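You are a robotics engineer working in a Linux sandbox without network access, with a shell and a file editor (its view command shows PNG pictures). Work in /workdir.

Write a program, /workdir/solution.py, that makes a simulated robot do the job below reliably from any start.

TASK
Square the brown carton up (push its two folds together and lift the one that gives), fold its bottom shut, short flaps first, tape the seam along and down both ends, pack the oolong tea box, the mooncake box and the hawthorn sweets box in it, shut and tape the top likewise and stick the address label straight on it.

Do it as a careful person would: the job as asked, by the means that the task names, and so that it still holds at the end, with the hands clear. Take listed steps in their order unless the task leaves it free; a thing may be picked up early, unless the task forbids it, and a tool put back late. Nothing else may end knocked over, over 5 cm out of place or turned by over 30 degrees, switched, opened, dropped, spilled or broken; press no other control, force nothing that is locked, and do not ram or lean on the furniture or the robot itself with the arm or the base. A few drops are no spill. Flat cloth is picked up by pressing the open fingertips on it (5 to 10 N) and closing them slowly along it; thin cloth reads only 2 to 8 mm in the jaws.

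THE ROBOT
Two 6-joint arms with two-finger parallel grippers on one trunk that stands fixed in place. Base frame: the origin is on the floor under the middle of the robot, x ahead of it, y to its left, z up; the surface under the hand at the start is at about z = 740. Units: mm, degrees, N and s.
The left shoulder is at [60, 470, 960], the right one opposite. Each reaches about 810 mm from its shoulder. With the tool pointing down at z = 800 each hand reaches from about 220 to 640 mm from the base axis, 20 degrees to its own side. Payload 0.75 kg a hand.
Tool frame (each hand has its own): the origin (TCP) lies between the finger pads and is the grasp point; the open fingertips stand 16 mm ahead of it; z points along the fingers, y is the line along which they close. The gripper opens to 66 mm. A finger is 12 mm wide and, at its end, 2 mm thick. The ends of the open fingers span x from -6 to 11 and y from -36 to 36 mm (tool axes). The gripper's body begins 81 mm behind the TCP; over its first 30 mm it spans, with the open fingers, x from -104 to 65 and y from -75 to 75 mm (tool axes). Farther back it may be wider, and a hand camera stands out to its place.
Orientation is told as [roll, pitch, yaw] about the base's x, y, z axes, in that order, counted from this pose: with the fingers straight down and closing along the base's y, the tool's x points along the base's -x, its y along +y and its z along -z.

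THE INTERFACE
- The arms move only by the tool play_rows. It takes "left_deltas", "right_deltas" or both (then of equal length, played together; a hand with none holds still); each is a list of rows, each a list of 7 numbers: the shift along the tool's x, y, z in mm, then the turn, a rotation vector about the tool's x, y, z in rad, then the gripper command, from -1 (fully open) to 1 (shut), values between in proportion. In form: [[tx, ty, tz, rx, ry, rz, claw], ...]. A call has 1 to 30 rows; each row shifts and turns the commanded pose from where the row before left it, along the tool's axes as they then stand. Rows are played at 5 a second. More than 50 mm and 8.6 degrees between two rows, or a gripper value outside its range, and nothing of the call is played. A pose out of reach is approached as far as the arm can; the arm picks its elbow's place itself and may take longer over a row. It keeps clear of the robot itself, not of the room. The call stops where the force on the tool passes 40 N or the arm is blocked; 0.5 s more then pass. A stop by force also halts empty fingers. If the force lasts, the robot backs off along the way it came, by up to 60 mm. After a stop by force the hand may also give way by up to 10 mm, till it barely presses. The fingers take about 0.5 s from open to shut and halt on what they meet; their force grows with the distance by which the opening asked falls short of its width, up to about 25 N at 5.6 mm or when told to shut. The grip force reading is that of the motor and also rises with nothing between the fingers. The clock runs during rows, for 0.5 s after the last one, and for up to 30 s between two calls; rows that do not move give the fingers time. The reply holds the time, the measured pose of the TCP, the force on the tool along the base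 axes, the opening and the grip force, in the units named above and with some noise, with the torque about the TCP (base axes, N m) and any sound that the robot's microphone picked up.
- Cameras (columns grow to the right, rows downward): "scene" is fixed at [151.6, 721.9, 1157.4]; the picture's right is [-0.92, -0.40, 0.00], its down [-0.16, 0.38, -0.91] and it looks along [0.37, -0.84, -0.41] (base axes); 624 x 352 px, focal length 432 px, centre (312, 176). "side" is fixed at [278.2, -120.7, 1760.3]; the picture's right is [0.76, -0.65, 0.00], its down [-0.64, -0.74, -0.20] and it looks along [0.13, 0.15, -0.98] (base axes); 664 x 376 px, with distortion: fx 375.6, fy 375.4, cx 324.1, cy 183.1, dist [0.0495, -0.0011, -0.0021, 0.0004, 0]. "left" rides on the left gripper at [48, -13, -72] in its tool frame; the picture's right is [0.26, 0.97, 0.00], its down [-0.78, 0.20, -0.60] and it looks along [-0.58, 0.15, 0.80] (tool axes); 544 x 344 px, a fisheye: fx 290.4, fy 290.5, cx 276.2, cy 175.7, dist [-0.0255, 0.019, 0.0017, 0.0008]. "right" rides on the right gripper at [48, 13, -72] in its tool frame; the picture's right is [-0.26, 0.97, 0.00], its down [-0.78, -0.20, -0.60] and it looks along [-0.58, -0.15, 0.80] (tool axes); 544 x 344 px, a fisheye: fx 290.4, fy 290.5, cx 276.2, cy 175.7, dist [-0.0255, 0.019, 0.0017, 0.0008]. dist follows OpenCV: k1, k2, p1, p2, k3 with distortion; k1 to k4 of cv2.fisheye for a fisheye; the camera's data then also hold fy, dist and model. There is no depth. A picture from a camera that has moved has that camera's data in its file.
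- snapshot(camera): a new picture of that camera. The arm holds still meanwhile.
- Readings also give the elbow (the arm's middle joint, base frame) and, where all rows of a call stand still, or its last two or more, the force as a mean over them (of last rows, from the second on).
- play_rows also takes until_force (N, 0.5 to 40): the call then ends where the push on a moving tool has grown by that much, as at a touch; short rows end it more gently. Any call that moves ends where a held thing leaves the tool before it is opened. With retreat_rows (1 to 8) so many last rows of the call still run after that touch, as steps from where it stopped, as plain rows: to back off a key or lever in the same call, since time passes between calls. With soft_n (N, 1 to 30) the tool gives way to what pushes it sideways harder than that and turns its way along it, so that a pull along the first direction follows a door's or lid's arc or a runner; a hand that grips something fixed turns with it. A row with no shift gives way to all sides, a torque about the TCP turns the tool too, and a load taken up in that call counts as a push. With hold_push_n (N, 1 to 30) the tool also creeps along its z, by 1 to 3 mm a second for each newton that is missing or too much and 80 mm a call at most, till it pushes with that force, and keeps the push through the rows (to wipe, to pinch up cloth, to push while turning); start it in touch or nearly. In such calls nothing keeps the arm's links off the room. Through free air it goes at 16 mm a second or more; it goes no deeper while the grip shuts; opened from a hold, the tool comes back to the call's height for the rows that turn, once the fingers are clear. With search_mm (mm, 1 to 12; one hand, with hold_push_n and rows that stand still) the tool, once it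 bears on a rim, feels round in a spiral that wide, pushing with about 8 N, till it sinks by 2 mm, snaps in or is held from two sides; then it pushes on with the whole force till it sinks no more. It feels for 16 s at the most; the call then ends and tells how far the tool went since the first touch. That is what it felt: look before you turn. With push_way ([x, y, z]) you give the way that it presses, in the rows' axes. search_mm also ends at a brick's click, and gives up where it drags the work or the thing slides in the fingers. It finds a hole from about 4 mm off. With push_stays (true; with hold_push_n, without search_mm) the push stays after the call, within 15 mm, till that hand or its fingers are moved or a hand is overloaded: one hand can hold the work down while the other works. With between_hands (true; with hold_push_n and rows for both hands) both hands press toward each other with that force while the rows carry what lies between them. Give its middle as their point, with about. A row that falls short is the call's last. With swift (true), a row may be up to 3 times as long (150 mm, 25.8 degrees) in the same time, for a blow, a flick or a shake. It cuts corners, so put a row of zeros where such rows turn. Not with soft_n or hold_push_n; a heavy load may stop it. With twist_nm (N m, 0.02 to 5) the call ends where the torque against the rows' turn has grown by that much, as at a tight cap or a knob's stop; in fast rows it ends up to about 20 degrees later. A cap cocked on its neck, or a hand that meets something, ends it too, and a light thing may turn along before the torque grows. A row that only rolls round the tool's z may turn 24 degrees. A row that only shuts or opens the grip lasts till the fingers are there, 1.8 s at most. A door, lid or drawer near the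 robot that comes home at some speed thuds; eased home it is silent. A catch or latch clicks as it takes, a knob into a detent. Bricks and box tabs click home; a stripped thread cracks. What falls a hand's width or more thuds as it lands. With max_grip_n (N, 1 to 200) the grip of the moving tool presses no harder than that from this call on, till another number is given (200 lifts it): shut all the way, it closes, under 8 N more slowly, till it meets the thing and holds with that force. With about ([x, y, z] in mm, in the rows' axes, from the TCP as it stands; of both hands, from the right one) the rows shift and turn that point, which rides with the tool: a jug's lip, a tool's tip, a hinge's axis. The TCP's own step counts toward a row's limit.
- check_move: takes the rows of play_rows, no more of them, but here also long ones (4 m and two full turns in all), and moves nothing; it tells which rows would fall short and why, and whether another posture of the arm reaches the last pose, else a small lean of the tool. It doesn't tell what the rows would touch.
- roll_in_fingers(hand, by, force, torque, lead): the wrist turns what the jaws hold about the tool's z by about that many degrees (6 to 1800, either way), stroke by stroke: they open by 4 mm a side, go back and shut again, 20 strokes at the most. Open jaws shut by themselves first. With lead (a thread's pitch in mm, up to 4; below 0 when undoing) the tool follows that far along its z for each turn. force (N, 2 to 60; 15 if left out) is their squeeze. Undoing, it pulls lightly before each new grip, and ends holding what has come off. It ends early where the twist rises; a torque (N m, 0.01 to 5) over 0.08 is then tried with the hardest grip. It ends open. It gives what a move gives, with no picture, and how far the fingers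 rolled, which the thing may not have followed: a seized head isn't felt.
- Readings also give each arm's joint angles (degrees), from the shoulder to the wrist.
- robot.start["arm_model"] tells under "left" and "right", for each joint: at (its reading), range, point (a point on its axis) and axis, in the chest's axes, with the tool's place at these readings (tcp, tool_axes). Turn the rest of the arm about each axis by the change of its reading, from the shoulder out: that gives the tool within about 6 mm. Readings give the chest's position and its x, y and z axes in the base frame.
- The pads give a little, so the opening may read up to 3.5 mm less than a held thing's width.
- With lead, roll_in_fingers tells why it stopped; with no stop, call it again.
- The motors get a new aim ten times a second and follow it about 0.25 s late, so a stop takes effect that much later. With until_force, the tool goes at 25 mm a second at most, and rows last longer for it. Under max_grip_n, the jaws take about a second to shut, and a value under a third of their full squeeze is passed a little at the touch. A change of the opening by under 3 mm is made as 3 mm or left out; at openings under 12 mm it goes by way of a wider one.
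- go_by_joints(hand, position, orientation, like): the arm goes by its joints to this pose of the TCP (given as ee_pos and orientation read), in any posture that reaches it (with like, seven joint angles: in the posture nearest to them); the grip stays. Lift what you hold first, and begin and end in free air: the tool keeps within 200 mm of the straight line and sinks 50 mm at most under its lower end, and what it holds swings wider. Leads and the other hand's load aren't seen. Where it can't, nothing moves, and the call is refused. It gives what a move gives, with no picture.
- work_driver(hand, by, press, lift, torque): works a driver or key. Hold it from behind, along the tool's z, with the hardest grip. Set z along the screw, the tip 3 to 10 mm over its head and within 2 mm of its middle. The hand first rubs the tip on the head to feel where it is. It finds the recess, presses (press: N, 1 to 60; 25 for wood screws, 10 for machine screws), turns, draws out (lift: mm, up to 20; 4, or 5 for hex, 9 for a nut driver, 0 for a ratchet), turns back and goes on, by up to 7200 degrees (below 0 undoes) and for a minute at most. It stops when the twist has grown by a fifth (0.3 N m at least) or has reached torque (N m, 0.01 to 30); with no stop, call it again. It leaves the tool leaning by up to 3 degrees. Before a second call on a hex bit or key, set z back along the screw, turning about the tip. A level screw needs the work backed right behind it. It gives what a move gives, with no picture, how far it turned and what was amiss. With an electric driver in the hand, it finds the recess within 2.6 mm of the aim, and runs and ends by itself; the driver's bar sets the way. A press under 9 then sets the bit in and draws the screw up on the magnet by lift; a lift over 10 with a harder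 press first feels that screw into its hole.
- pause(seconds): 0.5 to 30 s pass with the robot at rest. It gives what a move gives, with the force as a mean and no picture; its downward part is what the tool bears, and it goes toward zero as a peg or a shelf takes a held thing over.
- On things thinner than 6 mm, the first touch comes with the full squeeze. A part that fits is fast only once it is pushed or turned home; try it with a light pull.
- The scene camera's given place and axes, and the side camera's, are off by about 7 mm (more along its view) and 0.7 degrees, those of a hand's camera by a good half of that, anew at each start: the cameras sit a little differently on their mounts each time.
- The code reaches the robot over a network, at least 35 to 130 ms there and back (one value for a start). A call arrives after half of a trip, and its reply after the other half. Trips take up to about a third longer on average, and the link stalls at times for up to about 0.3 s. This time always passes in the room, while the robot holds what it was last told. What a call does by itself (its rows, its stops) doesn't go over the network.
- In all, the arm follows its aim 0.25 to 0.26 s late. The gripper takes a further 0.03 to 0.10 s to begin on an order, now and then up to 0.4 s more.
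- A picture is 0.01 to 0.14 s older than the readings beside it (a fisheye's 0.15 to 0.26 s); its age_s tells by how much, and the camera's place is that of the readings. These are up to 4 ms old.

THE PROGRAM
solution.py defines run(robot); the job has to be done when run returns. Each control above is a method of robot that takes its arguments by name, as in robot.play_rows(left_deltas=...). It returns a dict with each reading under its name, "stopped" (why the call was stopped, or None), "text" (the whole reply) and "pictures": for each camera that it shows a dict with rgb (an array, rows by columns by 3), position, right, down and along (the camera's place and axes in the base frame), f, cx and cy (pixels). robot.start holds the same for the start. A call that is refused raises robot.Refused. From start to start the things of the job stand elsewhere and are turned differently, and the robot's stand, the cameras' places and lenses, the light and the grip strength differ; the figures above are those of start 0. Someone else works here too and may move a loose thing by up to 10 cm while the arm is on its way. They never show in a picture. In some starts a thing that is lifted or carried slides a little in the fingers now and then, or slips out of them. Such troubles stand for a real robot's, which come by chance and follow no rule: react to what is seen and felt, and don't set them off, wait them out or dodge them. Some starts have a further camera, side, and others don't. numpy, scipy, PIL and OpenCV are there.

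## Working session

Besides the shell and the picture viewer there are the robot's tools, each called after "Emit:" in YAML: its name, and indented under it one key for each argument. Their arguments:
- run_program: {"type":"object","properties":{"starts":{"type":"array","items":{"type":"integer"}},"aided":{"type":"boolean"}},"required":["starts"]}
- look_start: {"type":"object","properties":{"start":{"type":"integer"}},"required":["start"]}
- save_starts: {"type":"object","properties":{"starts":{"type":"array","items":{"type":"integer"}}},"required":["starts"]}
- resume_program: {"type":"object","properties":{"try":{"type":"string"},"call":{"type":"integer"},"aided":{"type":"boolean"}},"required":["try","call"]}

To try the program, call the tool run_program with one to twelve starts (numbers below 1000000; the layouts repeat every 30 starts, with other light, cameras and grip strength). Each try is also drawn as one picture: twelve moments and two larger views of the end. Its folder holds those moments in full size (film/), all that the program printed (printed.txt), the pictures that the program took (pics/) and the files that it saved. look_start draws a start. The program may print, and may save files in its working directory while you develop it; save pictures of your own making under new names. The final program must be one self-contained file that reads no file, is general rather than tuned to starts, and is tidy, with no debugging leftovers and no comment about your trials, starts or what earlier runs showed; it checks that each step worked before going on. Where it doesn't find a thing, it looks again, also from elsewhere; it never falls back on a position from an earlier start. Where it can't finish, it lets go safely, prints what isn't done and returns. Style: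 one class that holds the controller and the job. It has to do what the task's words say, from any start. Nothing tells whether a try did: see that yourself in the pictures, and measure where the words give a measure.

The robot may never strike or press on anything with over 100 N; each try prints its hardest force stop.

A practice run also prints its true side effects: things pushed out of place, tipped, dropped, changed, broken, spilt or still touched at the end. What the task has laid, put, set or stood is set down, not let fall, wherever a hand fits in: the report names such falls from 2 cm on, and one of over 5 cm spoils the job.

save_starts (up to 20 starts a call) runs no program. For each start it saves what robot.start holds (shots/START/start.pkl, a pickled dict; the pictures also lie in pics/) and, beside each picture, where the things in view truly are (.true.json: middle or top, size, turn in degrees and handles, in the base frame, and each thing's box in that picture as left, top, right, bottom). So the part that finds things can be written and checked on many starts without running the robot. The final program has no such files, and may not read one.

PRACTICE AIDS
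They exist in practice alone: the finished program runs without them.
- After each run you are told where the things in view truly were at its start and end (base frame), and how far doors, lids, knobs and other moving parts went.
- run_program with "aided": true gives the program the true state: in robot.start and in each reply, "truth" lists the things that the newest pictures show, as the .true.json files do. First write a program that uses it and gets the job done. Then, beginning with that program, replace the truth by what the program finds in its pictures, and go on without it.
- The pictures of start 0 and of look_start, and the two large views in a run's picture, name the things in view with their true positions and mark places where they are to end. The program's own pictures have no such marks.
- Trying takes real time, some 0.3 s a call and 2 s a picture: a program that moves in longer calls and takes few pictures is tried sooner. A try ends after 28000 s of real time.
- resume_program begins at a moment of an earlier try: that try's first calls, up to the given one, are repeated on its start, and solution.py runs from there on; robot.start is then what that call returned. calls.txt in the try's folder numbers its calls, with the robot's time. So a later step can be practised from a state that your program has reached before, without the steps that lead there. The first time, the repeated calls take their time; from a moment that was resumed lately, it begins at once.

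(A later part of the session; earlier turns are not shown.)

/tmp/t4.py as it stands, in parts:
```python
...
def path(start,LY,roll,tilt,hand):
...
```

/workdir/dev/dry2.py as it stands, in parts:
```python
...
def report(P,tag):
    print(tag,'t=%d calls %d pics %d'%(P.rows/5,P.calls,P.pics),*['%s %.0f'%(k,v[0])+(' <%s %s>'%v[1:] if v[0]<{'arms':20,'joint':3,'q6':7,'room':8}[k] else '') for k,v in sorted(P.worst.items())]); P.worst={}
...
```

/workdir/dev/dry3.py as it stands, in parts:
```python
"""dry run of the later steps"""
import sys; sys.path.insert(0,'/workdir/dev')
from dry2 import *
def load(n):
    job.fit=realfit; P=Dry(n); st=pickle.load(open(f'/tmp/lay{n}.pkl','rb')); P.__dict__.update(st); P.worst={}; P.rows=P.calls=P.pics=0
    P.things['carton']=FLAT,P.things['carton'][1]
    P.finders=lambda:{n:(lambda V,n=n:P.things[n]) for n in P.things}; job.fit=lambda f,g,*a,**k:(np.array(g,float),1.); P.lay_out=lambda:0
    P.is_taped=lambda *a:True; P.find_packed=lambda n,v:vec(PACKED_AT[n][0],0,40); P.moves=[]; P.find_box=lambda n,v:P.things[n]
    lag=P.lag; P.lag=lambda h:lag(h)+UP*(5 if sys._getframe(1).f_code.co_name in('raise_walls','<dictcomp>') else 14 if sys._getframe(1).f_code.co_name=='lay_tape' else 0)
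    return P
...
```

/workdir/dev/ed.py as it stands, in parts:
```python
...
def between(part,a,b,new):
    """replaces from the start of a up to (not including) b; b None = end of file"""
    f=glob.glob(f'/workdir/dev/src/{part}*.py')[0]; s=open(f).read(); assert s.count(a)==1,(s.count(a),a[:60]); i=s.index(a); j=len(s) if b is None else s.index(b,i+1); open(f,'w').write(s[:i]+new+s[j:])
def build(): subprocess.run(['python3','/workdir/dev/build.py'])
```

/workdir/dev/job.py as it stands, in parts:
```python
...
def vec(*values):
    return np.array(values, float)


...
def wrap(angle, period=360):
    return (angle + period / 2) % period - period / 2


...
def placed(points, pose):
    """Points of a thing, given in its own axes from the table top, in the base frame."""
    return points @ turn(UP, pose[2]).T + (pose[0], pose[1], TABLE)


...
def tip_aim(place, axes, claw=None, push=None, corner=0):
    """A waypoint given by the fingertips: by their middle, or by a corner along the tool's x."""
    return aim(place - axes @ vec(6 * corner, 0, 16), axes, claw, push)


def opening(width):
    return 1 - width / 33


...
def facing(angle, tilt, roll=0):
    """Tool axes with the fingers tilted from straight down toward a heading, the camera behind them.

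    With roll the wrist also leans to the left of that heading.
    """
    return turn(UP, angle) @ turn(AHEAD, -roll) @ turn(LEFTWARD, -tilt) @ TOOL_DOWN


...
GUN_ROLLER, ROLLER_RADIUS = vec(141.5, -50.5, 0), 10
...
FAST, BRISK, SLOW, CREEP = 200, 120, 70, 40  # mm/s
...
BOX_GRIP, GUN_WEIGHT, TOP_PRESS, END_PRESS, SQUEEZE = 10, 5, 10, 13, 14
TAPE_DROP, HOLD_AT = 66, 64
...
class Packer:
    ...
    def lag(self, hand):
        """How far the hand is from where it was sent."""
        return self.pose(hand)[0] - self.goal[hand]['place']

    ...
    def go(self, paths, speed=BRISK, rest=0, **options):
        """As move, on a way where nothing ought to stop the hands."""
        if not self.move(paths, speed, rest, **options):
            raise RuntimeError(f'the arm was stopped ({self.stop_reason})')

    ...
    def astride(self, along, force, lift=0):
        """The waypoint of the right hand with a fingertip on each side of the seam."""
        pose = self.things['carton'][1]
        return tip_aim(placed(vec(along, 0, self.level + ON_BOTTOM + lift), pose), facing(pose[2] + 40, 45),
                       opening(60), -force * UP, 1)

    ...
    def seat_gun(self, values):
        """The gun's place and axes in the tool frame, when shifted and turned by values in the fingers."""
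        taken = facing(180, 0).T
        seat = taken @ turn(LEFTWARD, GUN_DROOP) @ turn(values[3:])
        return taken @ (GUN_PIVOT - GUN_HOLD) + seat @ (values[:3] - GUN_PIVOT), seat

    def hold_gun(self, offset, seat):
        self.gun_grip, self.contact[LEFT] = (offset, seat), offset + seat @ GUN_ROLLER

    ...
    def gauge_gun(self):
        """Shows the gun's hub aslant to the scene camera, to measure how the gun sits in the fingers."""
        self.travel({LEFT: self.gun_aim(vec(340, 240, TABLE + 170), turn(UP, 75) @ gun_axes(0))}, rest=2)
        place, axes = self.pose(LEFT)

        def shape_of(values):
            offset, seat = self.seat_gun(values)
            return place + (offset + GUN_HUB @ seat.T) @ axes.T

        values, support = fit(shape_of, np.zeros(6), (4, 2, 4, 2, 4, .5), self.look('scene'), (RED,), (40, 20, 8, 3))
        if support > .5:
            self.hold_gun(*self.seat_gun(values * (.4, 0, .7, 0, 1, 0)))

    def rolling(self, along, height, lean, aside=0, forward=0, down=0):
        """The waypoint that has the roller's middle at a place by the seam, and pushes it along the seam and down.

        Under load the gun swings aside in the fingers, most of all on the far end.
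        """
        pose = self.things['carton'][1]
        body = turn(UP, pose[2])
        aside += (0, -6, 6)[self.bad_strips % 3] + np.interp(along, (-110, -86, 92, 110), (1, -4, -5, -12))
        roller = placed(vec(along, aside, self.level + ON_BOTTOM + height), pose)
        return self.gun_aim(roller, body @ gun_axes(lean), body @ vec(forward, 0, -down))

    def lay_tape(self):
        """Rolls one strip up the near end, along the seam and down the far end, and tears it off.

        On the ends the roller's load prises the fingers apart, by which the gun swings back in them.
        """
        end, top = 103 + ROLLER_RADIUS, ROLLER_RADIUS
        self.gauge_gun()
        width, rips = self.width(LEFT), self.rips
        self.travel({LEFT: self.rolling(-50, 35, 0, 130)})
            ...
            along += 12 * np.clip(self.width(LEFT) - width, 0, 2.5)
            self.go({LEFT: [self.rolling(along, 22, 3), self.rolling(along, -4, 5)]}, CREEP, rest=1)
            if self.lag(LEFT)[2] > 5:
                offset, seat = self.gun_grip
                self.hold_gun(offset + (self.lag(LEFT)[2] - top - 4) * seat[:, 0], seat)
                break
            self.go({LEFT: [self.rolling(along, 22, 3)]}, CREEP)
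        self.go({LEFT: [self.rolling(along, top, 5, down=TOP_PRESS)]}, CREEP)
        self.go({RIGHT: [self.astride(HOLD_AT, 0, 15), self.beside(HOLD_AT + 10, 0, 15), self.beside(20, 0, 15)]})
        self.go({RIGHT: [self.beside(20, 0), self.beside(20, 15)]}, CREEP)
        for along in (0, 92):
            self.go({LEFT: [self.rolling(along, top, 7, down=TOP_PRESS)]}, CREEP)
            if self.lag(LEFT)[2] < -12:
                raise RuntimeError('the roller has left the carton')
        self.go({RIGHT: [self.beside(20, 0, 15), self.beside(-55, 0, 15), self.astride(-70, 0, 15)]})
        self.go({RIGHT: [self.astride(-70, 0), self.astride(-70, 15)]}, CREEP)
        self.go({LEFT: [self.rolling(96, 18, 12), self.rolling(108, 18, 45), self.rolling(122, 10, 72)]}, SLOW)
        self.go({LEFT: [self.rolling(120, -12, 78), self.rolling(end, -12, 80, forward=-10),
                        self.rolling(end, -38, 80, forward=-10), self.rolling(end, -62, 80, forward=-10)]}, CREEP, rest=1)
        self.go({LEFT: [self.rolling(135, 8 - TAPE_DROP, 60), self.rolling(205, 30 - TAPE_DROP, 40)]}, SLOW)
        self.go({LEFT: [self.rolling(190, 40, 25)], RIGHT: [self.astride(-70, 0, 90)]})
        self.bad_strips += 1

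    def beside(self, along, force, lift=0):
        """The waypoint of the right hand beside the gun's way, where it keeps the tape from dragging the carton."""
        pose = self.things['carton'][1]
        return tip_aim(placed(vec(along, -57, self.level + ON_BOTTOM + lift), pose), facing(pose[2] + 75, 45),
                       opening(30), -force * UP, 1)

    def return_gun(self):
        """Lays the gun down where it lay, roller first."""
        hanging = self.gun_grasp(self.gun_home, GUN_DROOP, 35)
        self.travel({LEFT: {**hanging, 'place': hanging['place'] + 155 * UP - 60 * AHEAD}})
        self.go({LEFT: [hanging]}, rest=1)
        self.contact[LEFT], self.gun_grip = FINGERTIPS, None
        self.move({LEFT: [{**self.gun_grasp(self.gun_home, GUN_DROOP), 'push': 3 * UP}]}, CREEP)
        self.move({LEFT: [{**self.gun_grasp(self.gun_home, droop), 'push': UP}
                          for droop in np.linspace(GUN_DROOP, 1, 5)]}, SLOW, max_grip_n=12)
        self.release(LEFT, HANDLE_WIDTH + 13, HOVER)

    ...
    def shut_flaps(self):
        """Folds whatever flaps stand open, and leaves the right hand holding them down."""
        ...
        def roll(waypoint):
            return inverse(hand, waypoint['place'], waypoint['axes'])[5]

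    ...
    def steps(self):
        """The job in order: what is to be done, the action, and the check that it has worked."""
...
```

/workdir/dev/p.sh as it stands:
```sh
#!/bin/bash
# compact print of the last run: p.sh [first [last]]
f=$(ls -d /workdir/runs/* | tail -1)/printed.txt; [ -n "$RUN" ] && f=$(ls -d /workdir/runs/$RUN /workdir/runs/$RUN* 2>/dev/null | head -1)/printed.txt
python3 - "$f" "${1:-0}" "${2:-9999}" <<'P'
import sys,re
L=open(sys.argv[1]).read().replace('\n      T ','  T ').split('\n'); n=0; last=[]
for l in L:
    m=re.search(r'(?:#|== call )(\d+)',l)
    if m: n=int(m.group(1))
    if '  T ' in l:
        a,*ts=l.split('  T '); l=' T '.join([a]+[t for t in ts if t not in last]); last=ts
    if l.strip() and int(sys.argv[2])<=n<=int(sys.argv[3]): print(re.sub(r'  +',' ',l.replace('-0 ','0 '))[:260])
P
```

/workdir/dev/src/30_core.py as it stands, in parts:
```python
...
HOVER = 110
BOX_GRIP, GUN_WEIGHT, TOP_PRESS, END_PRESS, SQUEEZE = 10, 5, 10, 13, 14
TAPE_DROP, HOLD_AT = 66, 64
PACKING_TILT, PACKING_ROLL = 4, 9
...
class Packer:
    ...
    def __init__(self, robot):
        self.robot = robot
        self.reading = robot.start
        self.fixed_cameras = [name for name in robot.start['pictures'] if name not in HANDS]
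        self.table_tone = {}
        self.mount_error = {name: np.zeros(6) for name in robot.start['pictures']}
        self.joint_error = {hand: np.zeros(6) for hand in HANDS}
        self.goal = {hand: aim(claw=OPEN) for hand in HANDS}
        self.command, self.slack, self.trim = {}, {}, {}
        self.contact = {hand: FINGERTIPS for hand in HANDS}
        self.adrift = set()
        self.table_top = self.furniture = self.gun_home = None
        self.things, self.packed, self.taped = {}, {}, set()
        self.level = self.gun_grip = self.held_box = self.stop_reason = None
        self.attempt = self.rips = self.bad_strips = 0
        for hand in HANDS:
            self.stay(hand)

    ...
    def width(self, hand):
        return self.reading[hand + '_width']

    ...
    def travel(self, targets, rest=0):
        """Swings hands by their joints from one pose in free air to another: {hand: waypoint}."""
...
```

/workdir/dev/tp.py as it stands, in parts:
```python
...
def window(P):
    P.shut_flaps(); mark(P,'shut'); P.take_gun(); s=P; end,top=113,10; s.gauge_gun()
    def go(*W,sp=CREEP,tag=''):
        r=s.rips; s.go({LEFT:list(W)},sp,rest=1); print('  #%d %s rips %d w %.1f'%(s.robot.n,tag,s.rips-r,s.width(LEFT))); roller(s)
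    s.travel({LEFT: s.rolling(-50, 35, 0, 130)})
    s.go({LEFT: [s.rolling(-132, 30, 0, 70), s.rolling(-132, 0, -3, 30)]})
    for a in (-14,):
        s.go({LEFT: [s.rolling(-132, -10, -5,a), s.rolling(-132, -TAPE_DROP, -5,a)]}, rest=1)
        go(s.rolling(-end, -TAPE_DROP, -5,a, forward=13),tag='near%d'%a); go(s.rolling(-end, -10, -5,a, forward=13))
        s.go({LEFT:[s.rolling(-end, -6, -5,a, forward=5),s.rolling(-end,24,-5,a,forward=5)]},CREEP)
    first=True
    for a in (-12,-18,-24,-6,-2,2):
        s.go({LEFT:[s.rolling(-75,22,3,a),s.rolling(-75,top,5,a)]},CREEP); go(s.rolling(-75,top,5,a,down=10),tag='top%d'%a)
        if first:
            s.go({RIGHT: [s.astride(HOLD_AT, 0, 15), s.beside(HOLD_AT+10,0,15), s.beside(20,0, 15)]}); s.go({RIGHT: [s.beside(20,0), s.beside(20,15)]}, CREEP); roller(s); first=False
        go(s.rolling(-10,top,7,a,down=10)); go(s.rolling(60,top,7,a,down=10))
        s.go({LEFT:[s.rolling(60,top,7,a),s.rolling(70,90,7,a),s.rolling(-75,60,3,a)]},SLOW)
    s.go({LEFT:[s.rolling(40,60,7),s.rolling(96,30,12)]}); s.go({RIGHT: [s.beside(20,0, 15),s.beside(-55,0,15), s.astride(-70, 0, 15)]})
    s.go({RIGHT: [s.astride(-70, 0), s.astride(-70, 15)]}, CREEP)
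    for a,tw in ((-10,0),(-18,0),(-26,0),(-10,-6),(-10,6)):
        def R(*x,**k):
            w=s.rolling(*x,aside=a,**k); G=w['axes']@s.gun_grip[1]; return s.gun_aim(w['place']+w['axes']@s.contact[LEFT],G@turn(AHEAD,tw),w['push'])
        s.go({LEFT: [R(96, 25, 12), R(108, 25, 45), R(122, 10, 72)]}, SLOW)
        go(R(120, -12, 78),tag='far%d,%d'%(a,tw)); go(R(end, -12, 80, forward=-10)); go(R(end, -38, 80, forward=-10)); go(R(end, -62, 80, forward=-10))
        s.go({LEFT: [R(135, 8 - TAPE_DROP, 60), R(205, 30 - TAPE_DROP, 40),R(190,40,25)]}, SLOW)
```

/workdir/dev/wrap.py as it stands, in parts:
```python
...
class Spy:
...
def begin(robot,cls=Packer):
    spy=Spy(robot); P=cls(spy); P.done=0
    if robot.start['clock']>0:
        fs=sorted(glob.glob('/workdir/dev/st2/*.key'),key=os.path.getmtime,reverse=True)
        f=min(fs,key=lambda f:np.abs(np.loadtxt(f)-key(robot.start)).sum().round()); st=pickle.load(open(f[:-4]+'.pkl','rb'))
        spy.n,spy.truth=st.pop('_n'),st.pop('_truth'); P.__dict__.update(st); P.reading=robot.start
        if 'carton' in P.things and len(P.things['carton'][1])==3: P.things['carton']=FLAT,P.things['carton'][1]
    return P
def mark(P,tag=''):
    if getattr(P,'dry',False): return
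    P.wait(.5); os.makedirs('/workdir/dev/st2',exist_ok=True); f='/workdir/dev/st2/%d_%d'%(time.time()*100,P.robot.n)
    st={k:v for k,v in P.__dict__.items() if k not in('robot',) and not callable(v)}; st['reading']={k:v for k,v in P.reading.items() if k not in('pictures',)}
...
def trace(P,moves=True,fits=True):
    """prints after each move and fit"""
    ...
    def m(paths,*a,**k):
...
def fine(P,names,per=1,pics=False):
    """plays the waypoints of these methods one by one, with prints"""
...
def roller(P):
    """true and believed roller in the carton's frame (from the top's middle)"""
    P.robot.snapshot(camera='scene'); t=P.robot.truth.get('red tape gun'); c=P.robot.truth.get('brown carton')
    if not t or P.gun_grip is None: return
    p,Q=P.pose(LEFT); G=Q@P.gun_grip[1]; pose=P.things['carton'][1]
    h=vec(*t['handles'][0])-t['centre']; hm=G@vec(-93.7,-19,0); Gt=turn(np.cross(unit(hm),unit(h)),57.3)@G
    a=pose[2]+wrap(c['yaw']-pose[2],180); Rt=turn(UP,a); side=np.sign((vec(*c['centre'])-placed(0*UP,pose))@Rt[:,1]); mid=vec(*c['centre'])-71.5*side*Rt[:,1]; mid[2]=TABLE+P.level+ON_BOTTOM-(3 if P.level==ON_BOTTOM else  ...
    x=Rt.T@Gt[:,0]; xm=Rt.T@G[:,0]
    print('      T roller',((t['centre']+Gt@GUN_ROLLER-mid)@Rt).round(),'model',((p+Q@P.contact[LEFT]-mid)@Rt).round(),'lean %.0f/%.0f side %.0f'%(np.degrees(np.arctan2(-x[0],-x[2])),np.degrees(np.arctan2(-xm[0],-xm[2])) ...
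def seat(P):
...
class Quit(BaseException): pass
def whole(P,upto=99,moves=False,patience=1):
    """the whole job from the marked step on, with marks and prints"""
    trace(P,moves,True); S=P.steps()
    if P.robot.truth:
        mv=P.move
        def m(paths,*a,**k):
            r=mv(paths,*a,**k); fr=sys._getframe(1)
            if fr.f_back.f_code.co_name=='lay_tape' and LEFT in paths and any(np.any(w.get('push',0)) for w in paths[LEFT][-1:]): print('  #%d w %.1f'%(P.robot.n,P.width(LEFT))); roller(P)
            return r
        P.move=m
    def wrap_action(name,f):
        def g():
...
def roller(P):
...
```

```bash
cd /workdir; python3 - <<'E'
import sys; sys.path.insert(0,'dev'); from ed import *
rep('60','self.beside(HOLD_AT + 10, 0, 15), self.beside(20, 0, 15)]})','self.beside(HOLD_AT, 0, 15), self.beside(0, 0, 15)]})')
rep('60','[self.beside(20, 0), self.beside(20, 15)]','[self.beside(0, 0), self.beside(0, 15)]')
rep('60','[self.beside(20, 0, 15), self.beside(-55, 0, 15), ','[self.beside(0, 0, 15), self.beside(-55, 0, 15), ')
between('60','    def beside(','    def return_gun','''    def beside(self, along, force, lift=0):
        """The waypoint of the right hand beside the gun's way, where it keeps the tape from dragging the carton."""
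        pose = self.things['carton'][1]
        axes = facing(pose[2] + np.interp(along, (0, HOLD_AT), (75, 42)), 45)
        return tip_aim(placed(vec(along, -57, self.level + ON_BOTTOM + lift), pose), axes, opening(30), -force * UP, 1)

''')
build()
s=open('dev/tp.py').read()
s=s.replace("HOLD_AT+10","HOLD_AT").replace("beside(20,","beside(0,")
s=s.replace("P.shut_flaps(); mark(P,'shut');","P.robot.n>120 or (P.shut_flaps(), mark(P,'shut'));")
open('dev/tp.py','w').write(s)
E
python3 dev/dry3.py 12 4 | cut -c1-300; python3 - <<'E'
import sys; sys.path.insert(0,'/workdir/dev')
from dry3 import *
import tp
P=load(4)
for name,f,c in P.steps()[1:3]: f(); c()
tp.roller=lambda P:0; P.worst={}; tp.print=lambda *a:0
tp.window(P); report(P,'w')
E
```

```text
4 square the c t=48 calls 13 pics 4 arms 118 joint 27 q6 25 room 23
4 stand it on  t=68 calls 22 pics 8 arms 165 joint 22 q6 31 room 16
4 shut and tap t=232 calls 81 pics 32 arms 9 <seal:1599.lay_tape:1519 (238, 1)> joint 21 q6 20 room -49 <release:979.bear:694 ('l', 0, array([360., 386., 749.]))>
4 turn the car t=280 calls 96 pics 36 arms 148 joint 24 q6 22 room 23
4 spread the t t=313 calls 109 pics 44 arms 42 joint 29 q6 28 room 99
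4 pack the ool t=369 calls 133 pics 61 arms 146 joint 23 q6 15 room 38
4 pack the moo t=401 calls 149 pics 74 arms 198 joint 22 q6 34 room 48
4 pack the haw t=433 calls 165 pics 87 arms 215 joint 23 q6 16 room 11
4 shut and tap t=603 calls 224 pics 111 arms 9 <seal:1599.lay_tape:1519 (238, 1)> joint 12 q6 15 room -49 <release:979.bear:694 ('l', 0, array([360., 386., 749.]))>
4 stick the la t=659 calls 251 pics 123 arms 31 joint 25 q6 23 room 2 <label:1737.stick_label:1727 ('r', 86, array([ 188., -111.,  837.]))>
w t=356 calls 124 pics 24 arms -7 < (238, 1)> joint 17 q6 20 room 16
```

```bash
cd /workdir; python3 - <<'E'
import sys; sys.path.insert(0,'dev'); from ed import *
rep('60','vec(along, -57,','vec(along, -61,'); build()
s=open('dev/tp.py').read()
s=s.replace("(-12,-18,-24,-6,-2,2)","(-12,-17,-22,-6,-2,2)")
open('dev/tp.py','w').write(s)
E
```

```text
(no output)
```

Emit:
resume_program:
  try: "101_start4"
  call: 146
  aided: true

```text
start 4: the program ran to its end; ended at 470 s after 130 calls; force stops 0; side effects: parcel back bottom is still touched; parcel front bottom is still touched; pc gun is still touched; picture: runs/102_start4/film.png
truly, at the start (base frame, mm): brown carton middle [424.0, 128.0, 742.0], turned -111.0 degrees; oolong tea box middle [517.0, -423.0, 760.0], turned -174.0 degrees; brown carton inside top [382.0, 144.0, 813.0], turned -111.0 degrees; mooncake box middle [345.0, -193.0, 758.0], turned 24.0 degrees; hawthorn sweets box middle [247.0, -393.0, 756.0], turned 169.0 degrees; address label middle [523.0, -270.0, 815.0], turned -83.0 degrees; brown carton left wall middle [435.0, 156.0, 748.0], turned to 2.0 degrees (shut 90.0, open 0.0); brown carton left bottom flap middle [358.0, 186.0, 748.0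], turned to 0.0 degrees (shut 90.0, open 0.0); brown carton front bottom flap middle [343.0, 159.0, 742.0], turned to 0.0 degrees (shut 90.0, open 0.0); label feeder middle [549.0, -267.0, 777.0], turned -83.0 degrees; brown carton left top flap middle [512.0, 127.0, 748.0], turned to 0.0 degrees (shut 90.0, open 0.0); brown carton front top flap middle [505.0, 98.0, 742.0], turned to 0.0 degrees (shut 90.0, open 0.0); brown carton back wall middle [374.0, -2.0, 751.0], turned to 178.0 degrees (shut 90.0, open 0.0); brown carton back bottom flap middle [294.0, 28.0, 751.0], turned to 0.0 degrees (shut 90.0, open 0.0); brown carton right wall middle [364.0, -31.0, 744.0], turned to 2.0 degrees (shut 90.0, open 0.0); brown carton back top flap middle [455.0, -33.0, 751.0], turned to 0.0 degrees (shut 90.0, open 0.0)
truly, at the end (base frame, mm): brown carton middle [292.0, 97.0, 861.0], turned -132.0 degrees; oolong tea box middle [517.0, -423.0, 760.0], turned -174.0 degrees; brown carton inside top [345.0, 49.0, 906.0], turned -132.0 degrees; mooncake box middle [369.0, -343.0, 758.0], turned 91.0 degrees; hawthorn sweets box middle [247.0, -393.0, 756.0], turned 169.0 degrees; address label middle [523.0, -270.0, 815.0], turned -83.0 degrees; brown carton right bottom flap middle [299.0, -3.0, 908.0], turned to 90.0 degrees (shut 90.0, open 0.0); brown carton right wall middle [274.0, -29.0, 861.0], turned to 87.3 degrees (shut 90.0, open 0.0); brown carton back bottom flap middle [367.0, 20.0, 912.0], turned to 90.3 degrees (shut 90.0, open 0.0); brown carton front bottom flap middle [318.0, 73.0, 912.0], turned to 90.3 degrees (shut 90.0, open 0.0); red tape gun middle [480.0, 207.0, 1087.0], turned -149.0 degrees; brown carton back wall middle [394.0, -4.0, 861.0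], turned to 92.7 degrees (shut 90.0, open 0.0); brown carton left bottom flap middle [386.0, 97.0, 908.0], turned to 90.0 degrees (shut 90.0, open 0.0); brown carton right top flap middle [274.0, -29.0, 779.0], turned to 0.0 degrees (shut 90.0, open 0.0); brown carton back top flap middle [394.0, -4.0, 775.0], turned to 0.1 degrees (shut 90.0, open 0.0); brown carton front top flap middle [293.0, 96.0, 775.0], turned to 2.3 degrees (shut 90.0, open 0.0)
truly, parts that move: brown carton left wall turns from 90 (shut) to 0 (open) degrees: 2 at the start, 2 to 89.7 on the way, 87.3 at the end; brown carton left bottom flap turns from 90 (shut) to 0 (open) degrees: 0 at the start, 0 to 142.8 on the way, 90 at the end; brown carton front bottom flap turns from 90 (shut) to 0 (open) degrees: 0 at the start, 0 to 90.4 on the way, 90.3 at the end; brown carton left top flap turns from 90 (shut) to 0 (open) degrees: 0 at the start, 0 to 0 on the way, -0 at the end; brown carton front top flap turns from 90 (shut) to 0 (open) degrees: 0 at the start, 0 to 10 on the way, 2.3 at the end; brown carton back wall turns from 90 (shut) to 0 (open) degrees: 178 at the start, 90.3 to 178 on the way, 92.7 at the end; brown carton back bottom flap turns from 90 (shut) to 0 (open) degrees: 0 at the start, -1.4 to 90.4 on the way, 90.3 at the end; brown carton right wall turns from 90 (shut) to 0 (open) degrees: 2 at the start, 2 to 89.7 on the way, 87.3 at the end
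```

```bash
cd /workdir; dev/p.sh | grep -v "heard: [rip, ]*'" | cut -c1-170 | sed 's/ T roller//; s/believed/b/'
```

```text
 #168 near-14 rips 0 w 24.1 [-120 -6 -77] b [-89 -18 -73] rot [-6 -3 9] carton [-4 6 0]
 #170 rips 1 w 24.6 [-120 -4 -16] b [-85 -20 -11] rot [-9 -4 9] carton [-4 6 0]
 #174 top-12 rips 1 w 21.8 [-77 -10 12] b [-77 -18 13] rot [-1 -1 -1] carton [-4 6 0] T roller [-76 -6 11] believed [-77 -17 13] rot [-1 -1 -1] carton [-3
 #179 rips 1 w 21.8 [-13 -3 12] b [-16 -17 13] rot [0 -1 -1] carton [-4 0 0]
 #181 rips 2 w 21.8 [55 -3 12] b [54 -18 13] rot [-1 -1 -1] carton [-3 -1 0]
 !!#183 ['heard: snap']
 #185 top-17 rips 1 w 21.8 [-74 -8 11] b [-75 -23 13] rot [-1 -1 -1] carton [-3 -1 0]
 #187 rips 1 w 21.8 [-14 -7 12] b [-15 -23 13] rot [0 -1 -1] carton [-3 -1 0]
 #189 rips 2 w 21.8 [54 -5 11] b [55 -23 13] rot [-2 -1 -1] carton [-3 -2 0]
 !!#191 ['heard: snap']
 #193 top-22 rips 0 w 21.8 [-73 -14 11] b [-75 -29 13] rot [1 -1 -1] carton [-3 -2 0]
 #195 rips 2 w 21.8 [-13 -11 12] b [-13 -28 13] rot [-1 -1 -1] carton [-3 -2 0]
 #197 rips 2 w 21.8 [56 -11 11] b [55 -27 13] rot [-1 -1 -1] carton [-3 -2 0]
 !!#199 ['heard: snap']
 #201 top-6 rips 1 w 21.8 [-72 2 11] b [-75 -13 13] rot [0 -1 -1] carton [-3 -2 0]
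 #203 rips 2 w 21.8 [-12 5 12] b [-14 -12 13] rot [-1 -1 -1] carton [-3 -2 0]
 #205 rips 2 w 21.8 [57 3 12] b [56 -14 13] rot [0 -1 -1] carton [-3 -2 0]
 !!#207 ['heard: snap']
 #209 top-2 rips 1 w 21.8 [-73 7 11] b [-75 -9 13] rot [-1 -1 -1] carton [-3 -2 0]
 #211 rips 2 w 21.8 [-12 7 11] b [-14 -8 13] rot [1 -1 -1] carton [-3 -2 0]
 #213 rips 2 w 21.8 [57 8 12] b [56 -8 13] rot [0 -1 -1] carton [-3 -2 0]
 !!#215 ['heard: snap']
 #217 top2 rips 1 w 21.8 [-71 11 11] b [-75 -4 13] rot [0 -1 -2] carton [-3 -2 0]
 #219 rips 2 w 21.8 [-10 11 11] b [-12 -3 13] rot [0 -1 -1] carton [-3 -1 0]
 #221 rips 2 w 21.8 [56 10 11] b [54 -4 13] rot [1 -1 -2] carton [-3 -1 0]
 !!#223 ['heard: snap']
 #228 far-10,0 rips 0 w 21.8 [114 -10 -18] b [121 -23 -13] rot [0 -2 -2] carton [-4 0 0]
 #230 rips 1 w 23.8 [116 2 -42] b [110 -24 -10] rot [8 -8 -9] carton [-4 0 0]
 #232 rips 1 w 23.8 [118 5 -67] b [109 -24 -34] rot [8 -9 -10] carton [-4 0 0]
 #234 rips 0 w 24.1 [117 8 -89] b [108 -23 -58] rot [8 -10 -9] carton [-4 0 0]
 !!#236 ['heard: snap']
 #238 far-18,0 rips 0 w 22.9 [123 -18 -33] b [123 -31 -12] rot [3 -2 -7] carton [-4 0 0]
 #240 rips 1 w 23.5 [115 -14 -39] b [111 -32 -10] rot [7 -5 -9] carton [-4 0 0]
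 #242 rips 1 w 23.5 [115 -16 -64] b [110 -33 -34] rot [7 -5 -9] carton [-4 0 0]
 #244 rips 0 w 23.5 [114 -14 -86] b [110 -34 -58] rot [7 -6 -9] carton [-4 0 0]
 !!#246 ['heard: snap']
 #248 far-26,0 rips 0 w 22.6 [122 -26 -34] b [123 -39 -14] rot [5 -2 -6] carton [-4 0 0]
 #250 rips 0 w 23.5 [114 -25 -39] b [111 -40 -11] rot [7 -4 -8] carton [-4 0 0]
 #252 rips 0 w 23.5 [113 -25 -60] b [111 -41 -33] rot [8 -4 -8] carton [-4 0 0]
 #254 rips 0 w 23.5 [113 -24 -84] b [110 -41 -56] rot [8 -5 -8] carton [-4 0 0]
 #258 far-10,-6 rips 0 w 22.3 [120 1 -35] b [122 -21 -15] rot [7 -4 -7] carton [-4 0 0]
 #260 rips 1 w 23.2 [115 -2 -38] b [113 -25 -11] rot [9 -5 -8] carton [-4 0 0]
 #262 rips 1 w 22.9 [115 0 -58] b [113 -26 -32] rot [10 -6 -8] carton [-4 0 0]
 #264 rips 0 w 22.6 [115 1 -79] b [114 -26 -55] rot [10 -7 -7] carton [-4 0 0]
 !!#266 ['heard: snap']
 #268 far-10,6 rips 0 w 22.0 [124 0 -38] b [122 -22 -14] rot [9 -6 -6] carton [-4 0 0]
 #270 rips 1 w 22.9 [116 0 -37] b [113 -26 -8] rot [11 -8 -7] carton [-4 0 0]
 #272 rips 1 w 22.9 [116 -1 -61] b [112 -26 -33] rot [12 -8 -7] carton [-4 0 0]
 #274 rips 0 w 22.9 [117 1 -84] b [113 -26 -54] rot [11 -9 -7] carton [-4 0 0]
 !!#276 ['heard: snap']
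```

```bash
cd /workdir; python3 - <<'E'
import sys; sys.path.insert(0,'dev'); from ed import *
rep('60',"self.hold_gun(*self.seat_gun(values * (.4, 0, .7, 0, 1, 0)))","self.hold_gun(*self.seat_gun(np.clip(values, -8, 8) * (.4, 0, .5, 0, 1, 0)))")
rep('60',"aside += (0, -6, 6)[self.bad_strips % 3] + np.interp(along, (-110, -86, 92, 110), (1, -4, -5, -12))","aside += self.tape_aside + np.interp(along, (-110, -86, 92, 110), (-10, -12, -14, -22))")
between('60','    def lay_tape(','    def beside(','''    def tape_runs(self, *strokes):
        """Plays strokes of the gun, each a list of waypoints. Whether the tape was heard coming off its roll."""
        rips = self.rips
        for stroke in strokes:
            self.go({LEFT: stroke}, CREEP, rest=1)
        return self.rips > rips

    def tape_near_end(self):
        """Rolls up the near end. The tape only takes close to the middle, so a silent stroke is repeated further aside."""
        for force, self.tape_aside in zip((13, 17, 17, 21), self.tape_aside + vec(0, -9, 9, 0)):
            self.go({LEFT: [self.rolling(-132, -10, -5), self.rolling(-132, -TAPE_DROP, -5)]}, rest=1)
            if self.tape_runs([self.rolling(-ON_END, -TAPE_DROP, -5, forward=force)],
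                              [self.rolling(-ON_END, -10, -5, forward=force), self.rolling(-ON_END, -6, -5, forward=5)]):
                return self.go({LEFT: [self.rolling(-ON_END, 24, -5, forward=5)]}, CREEP)
        raise RuntimeError('the tape does not take on the end of the carton')

    def tape_seam(self, width):
        """Sets the roller on the seam, moves the right hand aside and rolls to the far edge.

        The load on the end has prised the fingers from this width apart, by which the gun may have swung back.
        """
        for along in (-86, -76, -66):
            along += 12 * np.clip(self.width(LEFT) - width, 0, 2.5)
            self.go({LEFT: [self.rolling(along, 22, 3), self.rolling(along, -4, 5)]}, CREEP, rest=1)
            if self.lag(LEFT)[2] > 5:
                offset, seat = self.gun_grip
                self.hold_gun(offset + (self.lag(LEFT)[2] - ROLLER_RADIUS - 4) * seat[:, 0], seat)
                break
            self.go({LEFT: [self.rolling(along, 22, 3)]}, CREEP)

        def roll_to(place):
            runs = self.tape_runs([self.rolling(place, ROLLER_RADIUS, 7, down=TOP_PRESS)])
            if self.lag(LEFT)[2] < -12:
                raise RuntimeError('the roller has left the carton')
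            return runs

        roll_to(along)
        self.go({RIGHT: [self.astride(HOLD_AT, 0, 15), self.beside(HOLD_AT, 0, 15), self.beside(0, 0, 15)]})
        self.go({RIGHT: [self.beside(0, 0), self.beside(0, 15)]}, CREEP)
        middle = self.tape_aside
        for start, stop in (along, -20), (-20, 36), (36, 92):
            for self.tape_aside in middle + vec(-9, 9, -18):
                if roll_to(stop):
                    break
''')
E
cat dev/sq.py; RUN=098_start16 dev/p.sh 90 112; sed -n 105,125p runs/098_start16/calls.txt | tr '\n' ';'; ls runs/098_start16/film
```

```text
import sys; sys.path.insert(0,'/workdir/dev')
from wrap import *
def trial(P,off,lt=14,rt=40,sq=22,dl=0,dr=0,wl=6,wr=2,sw=5,op=20,side=0):
    self=P; P.robot.snapshot(camera='scene'); flat=trueflat(P)+off; pose=vec(*placed(-70*AHEAD+side*LEFTWARD,flat)[:2],flat[2],0); before=trueflat(P)
    across=heading(pose[2]); ground={h:0 for h in HANDS}
    spoke=lambda a:across*cos(a)+UP*sin(a)
    def fingers(angle,gap=0,lift=0,squeeze=0,swing=0,weight=0):
        push=swing*spoke(angle+90)-squeeze*spoke(angle)
        foot=placed(vec(-100-gap-3*sin(angle),0,12*sin(lt)+angle/20+lift),pose)
        fold=placed(vec(100,0,3+5*cos(angle)+lift),pose)+(140+gap)*spoke(angle)
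        block=-push*(1,1,0)-wl*UP*(lift==0)
        return {LEFT:tip_aim(foot+ground[LEFT],facing(pose[2],lt),opening(op),block,-1),RIGHT:tip_aim(fold+ground[RIGHT],facing(pose[2]+180,rt),opening(op),push-UP*weight,-1)}
    both=lambda *S:{h:[s[h] for s in S] for h in HANDS}
    def st():
        P.robot.snapshot(camera='scene'); T=P.robot.truth; c=T['brown carton']
        return 'lw%4.1f t%2.0f dy%3.0f L%s R%s'%(T['brown carton left wall']['now'],c.get('tilt',0),trueflat(P)[1]-before[1],P.lag(LEFT)[1:].round(),P.lag(RIGHT)[1:].round())
    if P.pose(LEFT)[0][2]>900: P.travel(fingers(0,14,100))
    P.go(both(fingers(0,14,15)),rest=1); P.settle(*HANDS,within=2)
    P.go(both(fingers(0,14,-5)),CREEP,rest=2)
    ground.update({h:UP*(P.lag(h)[2]-5+d) for h,d in zip(HANDS,(dl,dr))})
    P.move(both(fingers(0,14,weight=3),fingers(0,squeeze=6,weight=3),fingers(0,squeeze=sq,weight=wr)),CREEP,rest=1); a=st()
    P.move(both(*(fingers(x,0,0,sq,sw) for x in (5,))),CREEP); b=st()
    print('%-20s'%name[:20],a,'|',b,'F',P.reading['right_wrist_force'][1:])
    P.move(both(fingers(5,0,0,3),fingers(5,10,0,0),fingers(2,25,20)),SLOW)
    if norm(trueflat(P)[:2]+off[:2]-home[:2])>22:
        P.go(both(fingers(2,25,100))); P.robot.snapshot(camera='scene'); P.slide(np.array([trueflat(P)+off,home])); P.retire(*HANDS)
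def series(P,cases):
    global name,home
    P.robot.snapshot(camera='scene'); home=P.things['carton'][1]; off=home-trueflat(P); print(off)
    for c in cases:
        name=' '.join('%s=%s'%x for x in c.items())
        try: trial(P,off,**c)
        except Exception as e: print(name,repr(e)[:100]); P.withdraw()
    print('\n'*3000)
105 143.5 s play_rows;106 143.6 s snapshot;107 143.7 s snapshot;108 143.8 s snapshot;109 143.9 s snapshot;110 148.9 s play_rows;111 150.5 s play_rows;112 151.4 s play_rows;113 153.5 s play_rows;114 156.3 s play_rows;115 158.8 s play_rows;116 163.2 s play_rows;117 165.9 s play_rows;118 166.8 s go_by_joints;119 167.6 s go_by_joints;120 170.0 s play_rows;121 170.0 s snapshot;122 170.1 s snapshot;123 170.2 s snapshot;124 170.3 s snapshot;125 173.3 s play_rows;00_0s.png
01_12s.png
02_36s.png
03_55s.png
04_73s.png
05_91s.png
06_104s.png
07_123s.png
08_142s.png
09_163s.png
10_192s.png
11_223s.png
```

```bash
cd /workdir; python3 - <<'E'
import sys; sys.path.insert(0,'dev'); from ed import *
between('60','    def tape_runs(','    def beside(','''    def tape_runs(self, *strokes):
        """Plays strokes of the gun, each a list of waypoints. Whether the tape was heard coming off its roll."""
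        rips = self.rips
        for stroke in strokes:
            self.go({LEFT: stroke}, CREEP, rest=1)
        return self.rips > rips

    def tape_near_end(self):
        """Rolls up the near end. The tape takes only near the middle, so a silent stroke is repeated to the side."""
        for force, self.tape_aside in zip((13, 17, 17, 21), self.tape_aside + vec(0, -9, 9, 0)):
            self.go({LEFT: [self.rolling(-132, -10, -5), self.rolling(-132, -TAPE_DROP, -5)]}, rest=1)
            if self.tape_runs([self.rolling(-ON_END, -TAPE_DROP, -5, forward=force)],
                              [self.rolling(-ON_END, -10, -5, forward=force), self.rolling(-ON_END, -6, -5, forward=5)]):
                return self.go({LEFT: [self.rolling(-ON_END, 24, -5, forward=5)]}, CREEP)
        raise RuntimeError('the tape does not take on the end of the carton')

    def land_roller(self, width):
        """Sets the roller on the near end of the seam, feels how far the gun has slid, and returns the place.

        While the fingers are prised apart from this width, the gun is swung back in them.
        """
        for along in (-86, -76, -66):
            along += 12 * np.clip(self.width(LEFT) - width, 0, 2.5)
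            self.go({LEFT: [self.rolling(along, 22, 3), self.rolling(along, -4, 5)]}, CREEP, rest=1)
            if self.lag(LEFT)[2] > 5:
                offset, seat = self.gun_grip
                self.hold_gun(offset + (self.lag(LEFT)[2] - ROLLER_RADIUS - 4) * seat[:, 0], seat)
                break
            self.go({LEFT: [self.rolling(along, 22, 3)]}, CREEP)
        self.go({LEFT: [self.rolling(along, ROLLER_RADIUS, 5, down=TOP_PRESS)]}, CREEP)
        return along

    def tape_seam(self, first):
        """Rolls along the seam in stretches. A silent one is repeated to the side."""
        def on_top(along, lift=0):
            return self.rolling(along, ROLLER_RADIUS + lift, 7, down=0 if lift else TOP_PRESS)

        for start, stop in itertools.pairwise(np.linspace(first, 92, 4)):
            back = max(first, start - 25)
            for aside in self.tape_aside + vec(-9, 9, -18, 0):
                runs = self.tape_runs([on_top(stop)])
                if self.lag(LEFT)[2] < -12:
                    raise RuntimeError('the roller has left the carton')
                if runs:
                    break
                self.go({LEFT: [on_top(stop, 10)]}, CREEP)
                self.tape_aside = aside
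                self.go({LEFT: [on_top(back, 10), on_top(back, 1), on_top(back)]}, CREEP)
            else:
                raise RuntimeError('the tape does not take on the seam')

    def tape_far_end(self):
        """Tips the gun over the far edge, rolls down the end and tears the tape off."""
        self.go({LEFT: [self.rolling(96, 18, 12), self.rolling(108, 18, 45), self.rolling(122, 10, 72)]}, SLOW)
        self.go({LEFT: [self.rolling(120, -4, 78), *(self.rolling(ON_END, height, 80, forward=-10) for height in (-4, -56))]},
                CREEP, rest=1)
        self.go({LEFT: [self.rolling(135, 8 - TAPE_DROP, 60), self.rolling(205, 30 - TAPE_DROP, 40)]}, SLOW)

    def lay_tape(self):
        """Lays one strip over the carton, while the right hand keeps it from being dragged along."""
        self.tape_aside = (0, -6, 6)[self.bad_strips % 3]
        self.bad_strips += 1
        self.gauge_gun()
        width = self.width(LEFT)
        self.travel({LEFT: self.rolling(-50, 35, 0, 130)})
        self.go({LEFT: [self.rolling(-132, 30, 0, 70), self.rolling(-132, 0, -3, 30)]})
        self.tape_near_end()
        first = self.land_roller(width)
        self.go({RIGHT: [self.astride(HOLD_AT, 0, 15), self.beside(HOLD_AT, 0, 15), self.beside(0, 0, 15)]})
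        self.go({RIGHT: [self.beside(0, 0), self.beside(0, 15)]}, CREEP)
        self.tape_seam(first)
        self.go({RIGHT: [self.beside(0, 0, 15), self.beside(-55, 0, 15), self.astride(-70, 0, 15)]})
        self.go({RIGHT: [self.astride(-70, 0), self.astride(-70, 15)]}, CREEP)
        self.tape_far_end()
        self.go({LEFT: [self.rolling(190, 40, 25)], RIGHT: [self.astride(-70, 0, 90)]})

''')
rep('30',"BOX_GRIP, GUN_WEIGHT, TOP_PRESS, END_PRESS, SQUEEZE = 10, 5, 10, 13, 14","BOX_GRIP, GUN_WEIGHT, TOP_PRESS, SQUEEZE = 10, 5, 10, 14")
rep('30',"TAPE_DROP, HOLD_AT = 66, 64","TAPE_DROP, HOLD_AT, ON_END = 66, 64, 103 + ROLLER_RADIUS")
rep('30',"self.attempt = self.rips = self.bad_strips = 0","self.attempt = self.rips = self.bad_strips = self.tape_aside = 0")
rep('60',"Under load the gun swings aside in the fingers, most of all on the far end.","Under load the gun swings to the left in the fingers, most of all on the far end.")
build()
s=open('dev/wrap.py').read()
s=s.replace("""if fr.f_back.f_code.co_name=='lay_tape' and LEFT in paths and any(np.any(w.get('push',0)) for w in paths[LEFT][-1:]): print('  #%d w %.1f'%(P.robot.n,P.width(LEFT))); roller(P)""","""if fr.f_back.f_code.co_name in('tape_runs','land_roller','tape_far_end') and LEFT in paths and any(np.any(w.get('push',0)) for w in paths[LEFT][-1:]): print('  #%d w %.1f a %d'%(P.robot.n,P.width(LEFT),P.tape_aside)); roller(P)""")
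open('dev/wrap.py','w').write(s)
s=open('dev/dry3.py').read().replace("co_name=='lay_tape'","co_name=='land_roller'"); open('dev/dry3.py','w').write(s)
E
python3 --version; python3 dev/dry3.py 4 4 | cut -c1-300; python3 - <<'E'
import cv2,numpy as np
d='/workdir/runs/098_start16/film/'
cv2.imwrite('/workdir/v/m.png',np.hstack([cv2.imread(d+f) for f in('09_163s.png','10_192s.png')]))
E
```

```text
Python 3.13.15
4 square the c t=48 calls 13 pics 4 arms 118 joint 27 q6 25 room 23
4 stand it on  t=68 calls 22 pics 8 arms 165 joint 22 q6 31 room 16
4 shut and tap t=234 calls 82 pics 32 arms 5 <tape_seam:1530.tape_runs:1494 (238, 1)> joint 20 q6 20 room -49 <release:979.bear:694 ('l', 0, array([360., 386., 749.]))>
```

View /workdir/v/m.png

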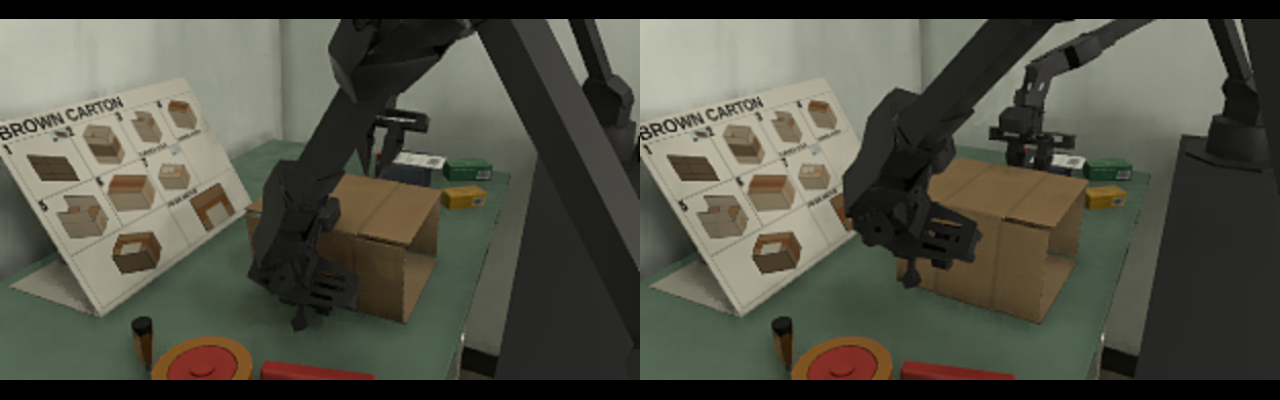

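```bash
cd /workdir; python3 - <<'E'
s=open('dev/wrap.py').read()
s=s.replace("""    trace(P,moves,True); S=P.steps()
""","""    trace(P,moves,True); S=P.steps(); lay=P.lay_out
    P.lay_out=lambda:(lay(),mark(P,'laid'))
""")
open('dev/wrap.py','w').write(s)
E
cat > solution.py <<'E'
import sys; sys.path.insert(0,'/workdir/dev')
from wrap import *
def run(robot):
    P=begin(robot); fine(P,['raise_walls']); whole(P,2)
E
```

```text
(no output)
```

Emit:
resume_program:
  try: "098_start16"
  call: 36
  aided: true

```text
start 16: the program ran to its end; ended at 209 s after 112 calls; force stops 0; side effects: none; picture: runs/103_start16/film.png
truly, at the start (base frame, mm): brown carton middle [489.0, 154.0, 742.0], turned -89.0 degrees; oolong tea box middle [384.0, -142.0, 760.0], turned -139.0 degrees; brown carton inside top [445.0, 154.0, 813.0], turned -89.0 degrees; mooncake box middle [327.0, 2.0, 758.0], turned -73.0 degrees; hawthorn sweets box middle [308.0, -294.0, 756.0], turned -141.0 degrees; address label middle [420.0, -327.0, 815.0], turned -87.0 degrees; brown carton left bottom flap middle [407.0, 183.0, 748.0], turned to 0.0 degrees (shut 90.0, open 0.0); brown carton front bottom flap middle [403.0, 153.0, 742.0], turned to 0.0 degrees (shut 90.0, open 0.0); brown carton left wall middle [489.0, 184.0, 748.0], turned to 2.0 degrees (shut 90.0, open 0.0); brown carton back bottom flap middle [404.0, 13.0, 751.0], turned to 0.0 degrees (shut 90.0, open 0.0); brown carton left top flap middle [571.0, 185.0, 748.0], turned to 0.0 degrees (shut 90.0, open 0.0); red tape gun middle [437.0, 385.0, 769.0], turned 15.0 degrees; brown carton back wall middle [491.0, 14.0, 751.0], turned to 178.0 degrees (shut 90.0, open 0.0); brown carton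 front top flap middle [576.0, 155.0, 742.0], turned to 0.0 degrees (shut 90.0, open 0.0); label feeder middle [446.0, -326.0, 777.0], turned -87.0 degrees; brown carton back top flap middle [577.0, 15.0, 751.0], turned to 0.0 degrees (shut 90.0, open 0.0)
truly, at the end (base frame, mm): brown carton middle [418.0, 20.0, 742.0], turned -90.0 degrees; oolong tea box middle [328.0, -466.0, 760.0], turned -151.0 degrees; mooncake box middle [502.0, -472.0, 758.0], turned 178.0 degrees; hawthorn sweets box middle [308.0, -294.0, 756.0], turned -141.0 degrees; address label middle [420.0, -327.0, 815.0], turned -87.0 degrees; brown carton left bottom flap middle [336.0, 125.0, 814.0], turned to 0.4 degrees (shut 90.0, open 0.0); brown carton back bottom flap middle [332.0, 26.0, 885.0], turned to 0.5 degrees (shut 90.0, open 0.0); brown carton left wall middle [419.0, 125.0, 814.0], turned to 92.1 degrees (shut 90.0, open 0.0); brown carton back wall middle [418.0, 25.0, 885.0], turned to 87.9 degrees (shut 90.0, open 0.0); brown carton right bottom flap middle [335.0, -79.0, 814.0], turned to -0.0 degrees (shut 90.0, open 0.0); brown carton right wall middle [417.0, -79.0, 814.0], turned to 92.1 degrees (shut 90.0, open 0.0); label feeder middle [446.0, -326.0, 777.0], turned -87.0 degrees; brown carton left top flap middle [501.0, 124.0, 814.0], turned to -0.0 degrees (shut 90.0, open 0.0); brown carton back top flap middle [504.0, 25.0, 885.0], turned to 0.0 degrees (shut 90.0, open 0.0); brown carton right top flap middle [500.0, -80.0, 814.0], turned to 0.0 degrees (shut 90.0, open 0.0); red tape gun middle [437.0, 385.0, 769.0], turned 15.0 degrees
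truly, parts that move: brown carton left bottom flap turns from 90 (shut) to 0 (open) degrees: 0 at the start, 0 to 0.5 on the way, 0.4 at the end; brown carton front bottom flap turns from 90 (shut) to 0 (open) degrees: 0 at the start, 0 to 0 on the way, 0 at the end; brown carton left wall turns from 90 (shut) to 0 (open) degrees: 2 at the start, 2 to 135 on the way, 92.1 at the end; brown carton back bottom flap turns from 90 (shut) to 0 (open) degrees: 0 at the start, 0 to 0.5 on the way, 0.5 at the end; brown carton left top flap turns from 90 (shut) to 0 (open) degrees: 0 at the start, 0 to 0 on the way, -0 at the end; brown carton back wall turns from 90 (shut) to 0 (open) degrees: 178 at the start, 45 to 178 on the way, 87.9 at the end; brown carton front top flap turns from 90 (shut) to 0 (open) degrees: 0 at the start, 0 to 0 on the way, 0 at the end; brown carton back top flap turns from 90 (shut) to 0 (open) degrees: 0 at the start, 0 to 0 on the way, 0 at the end
```

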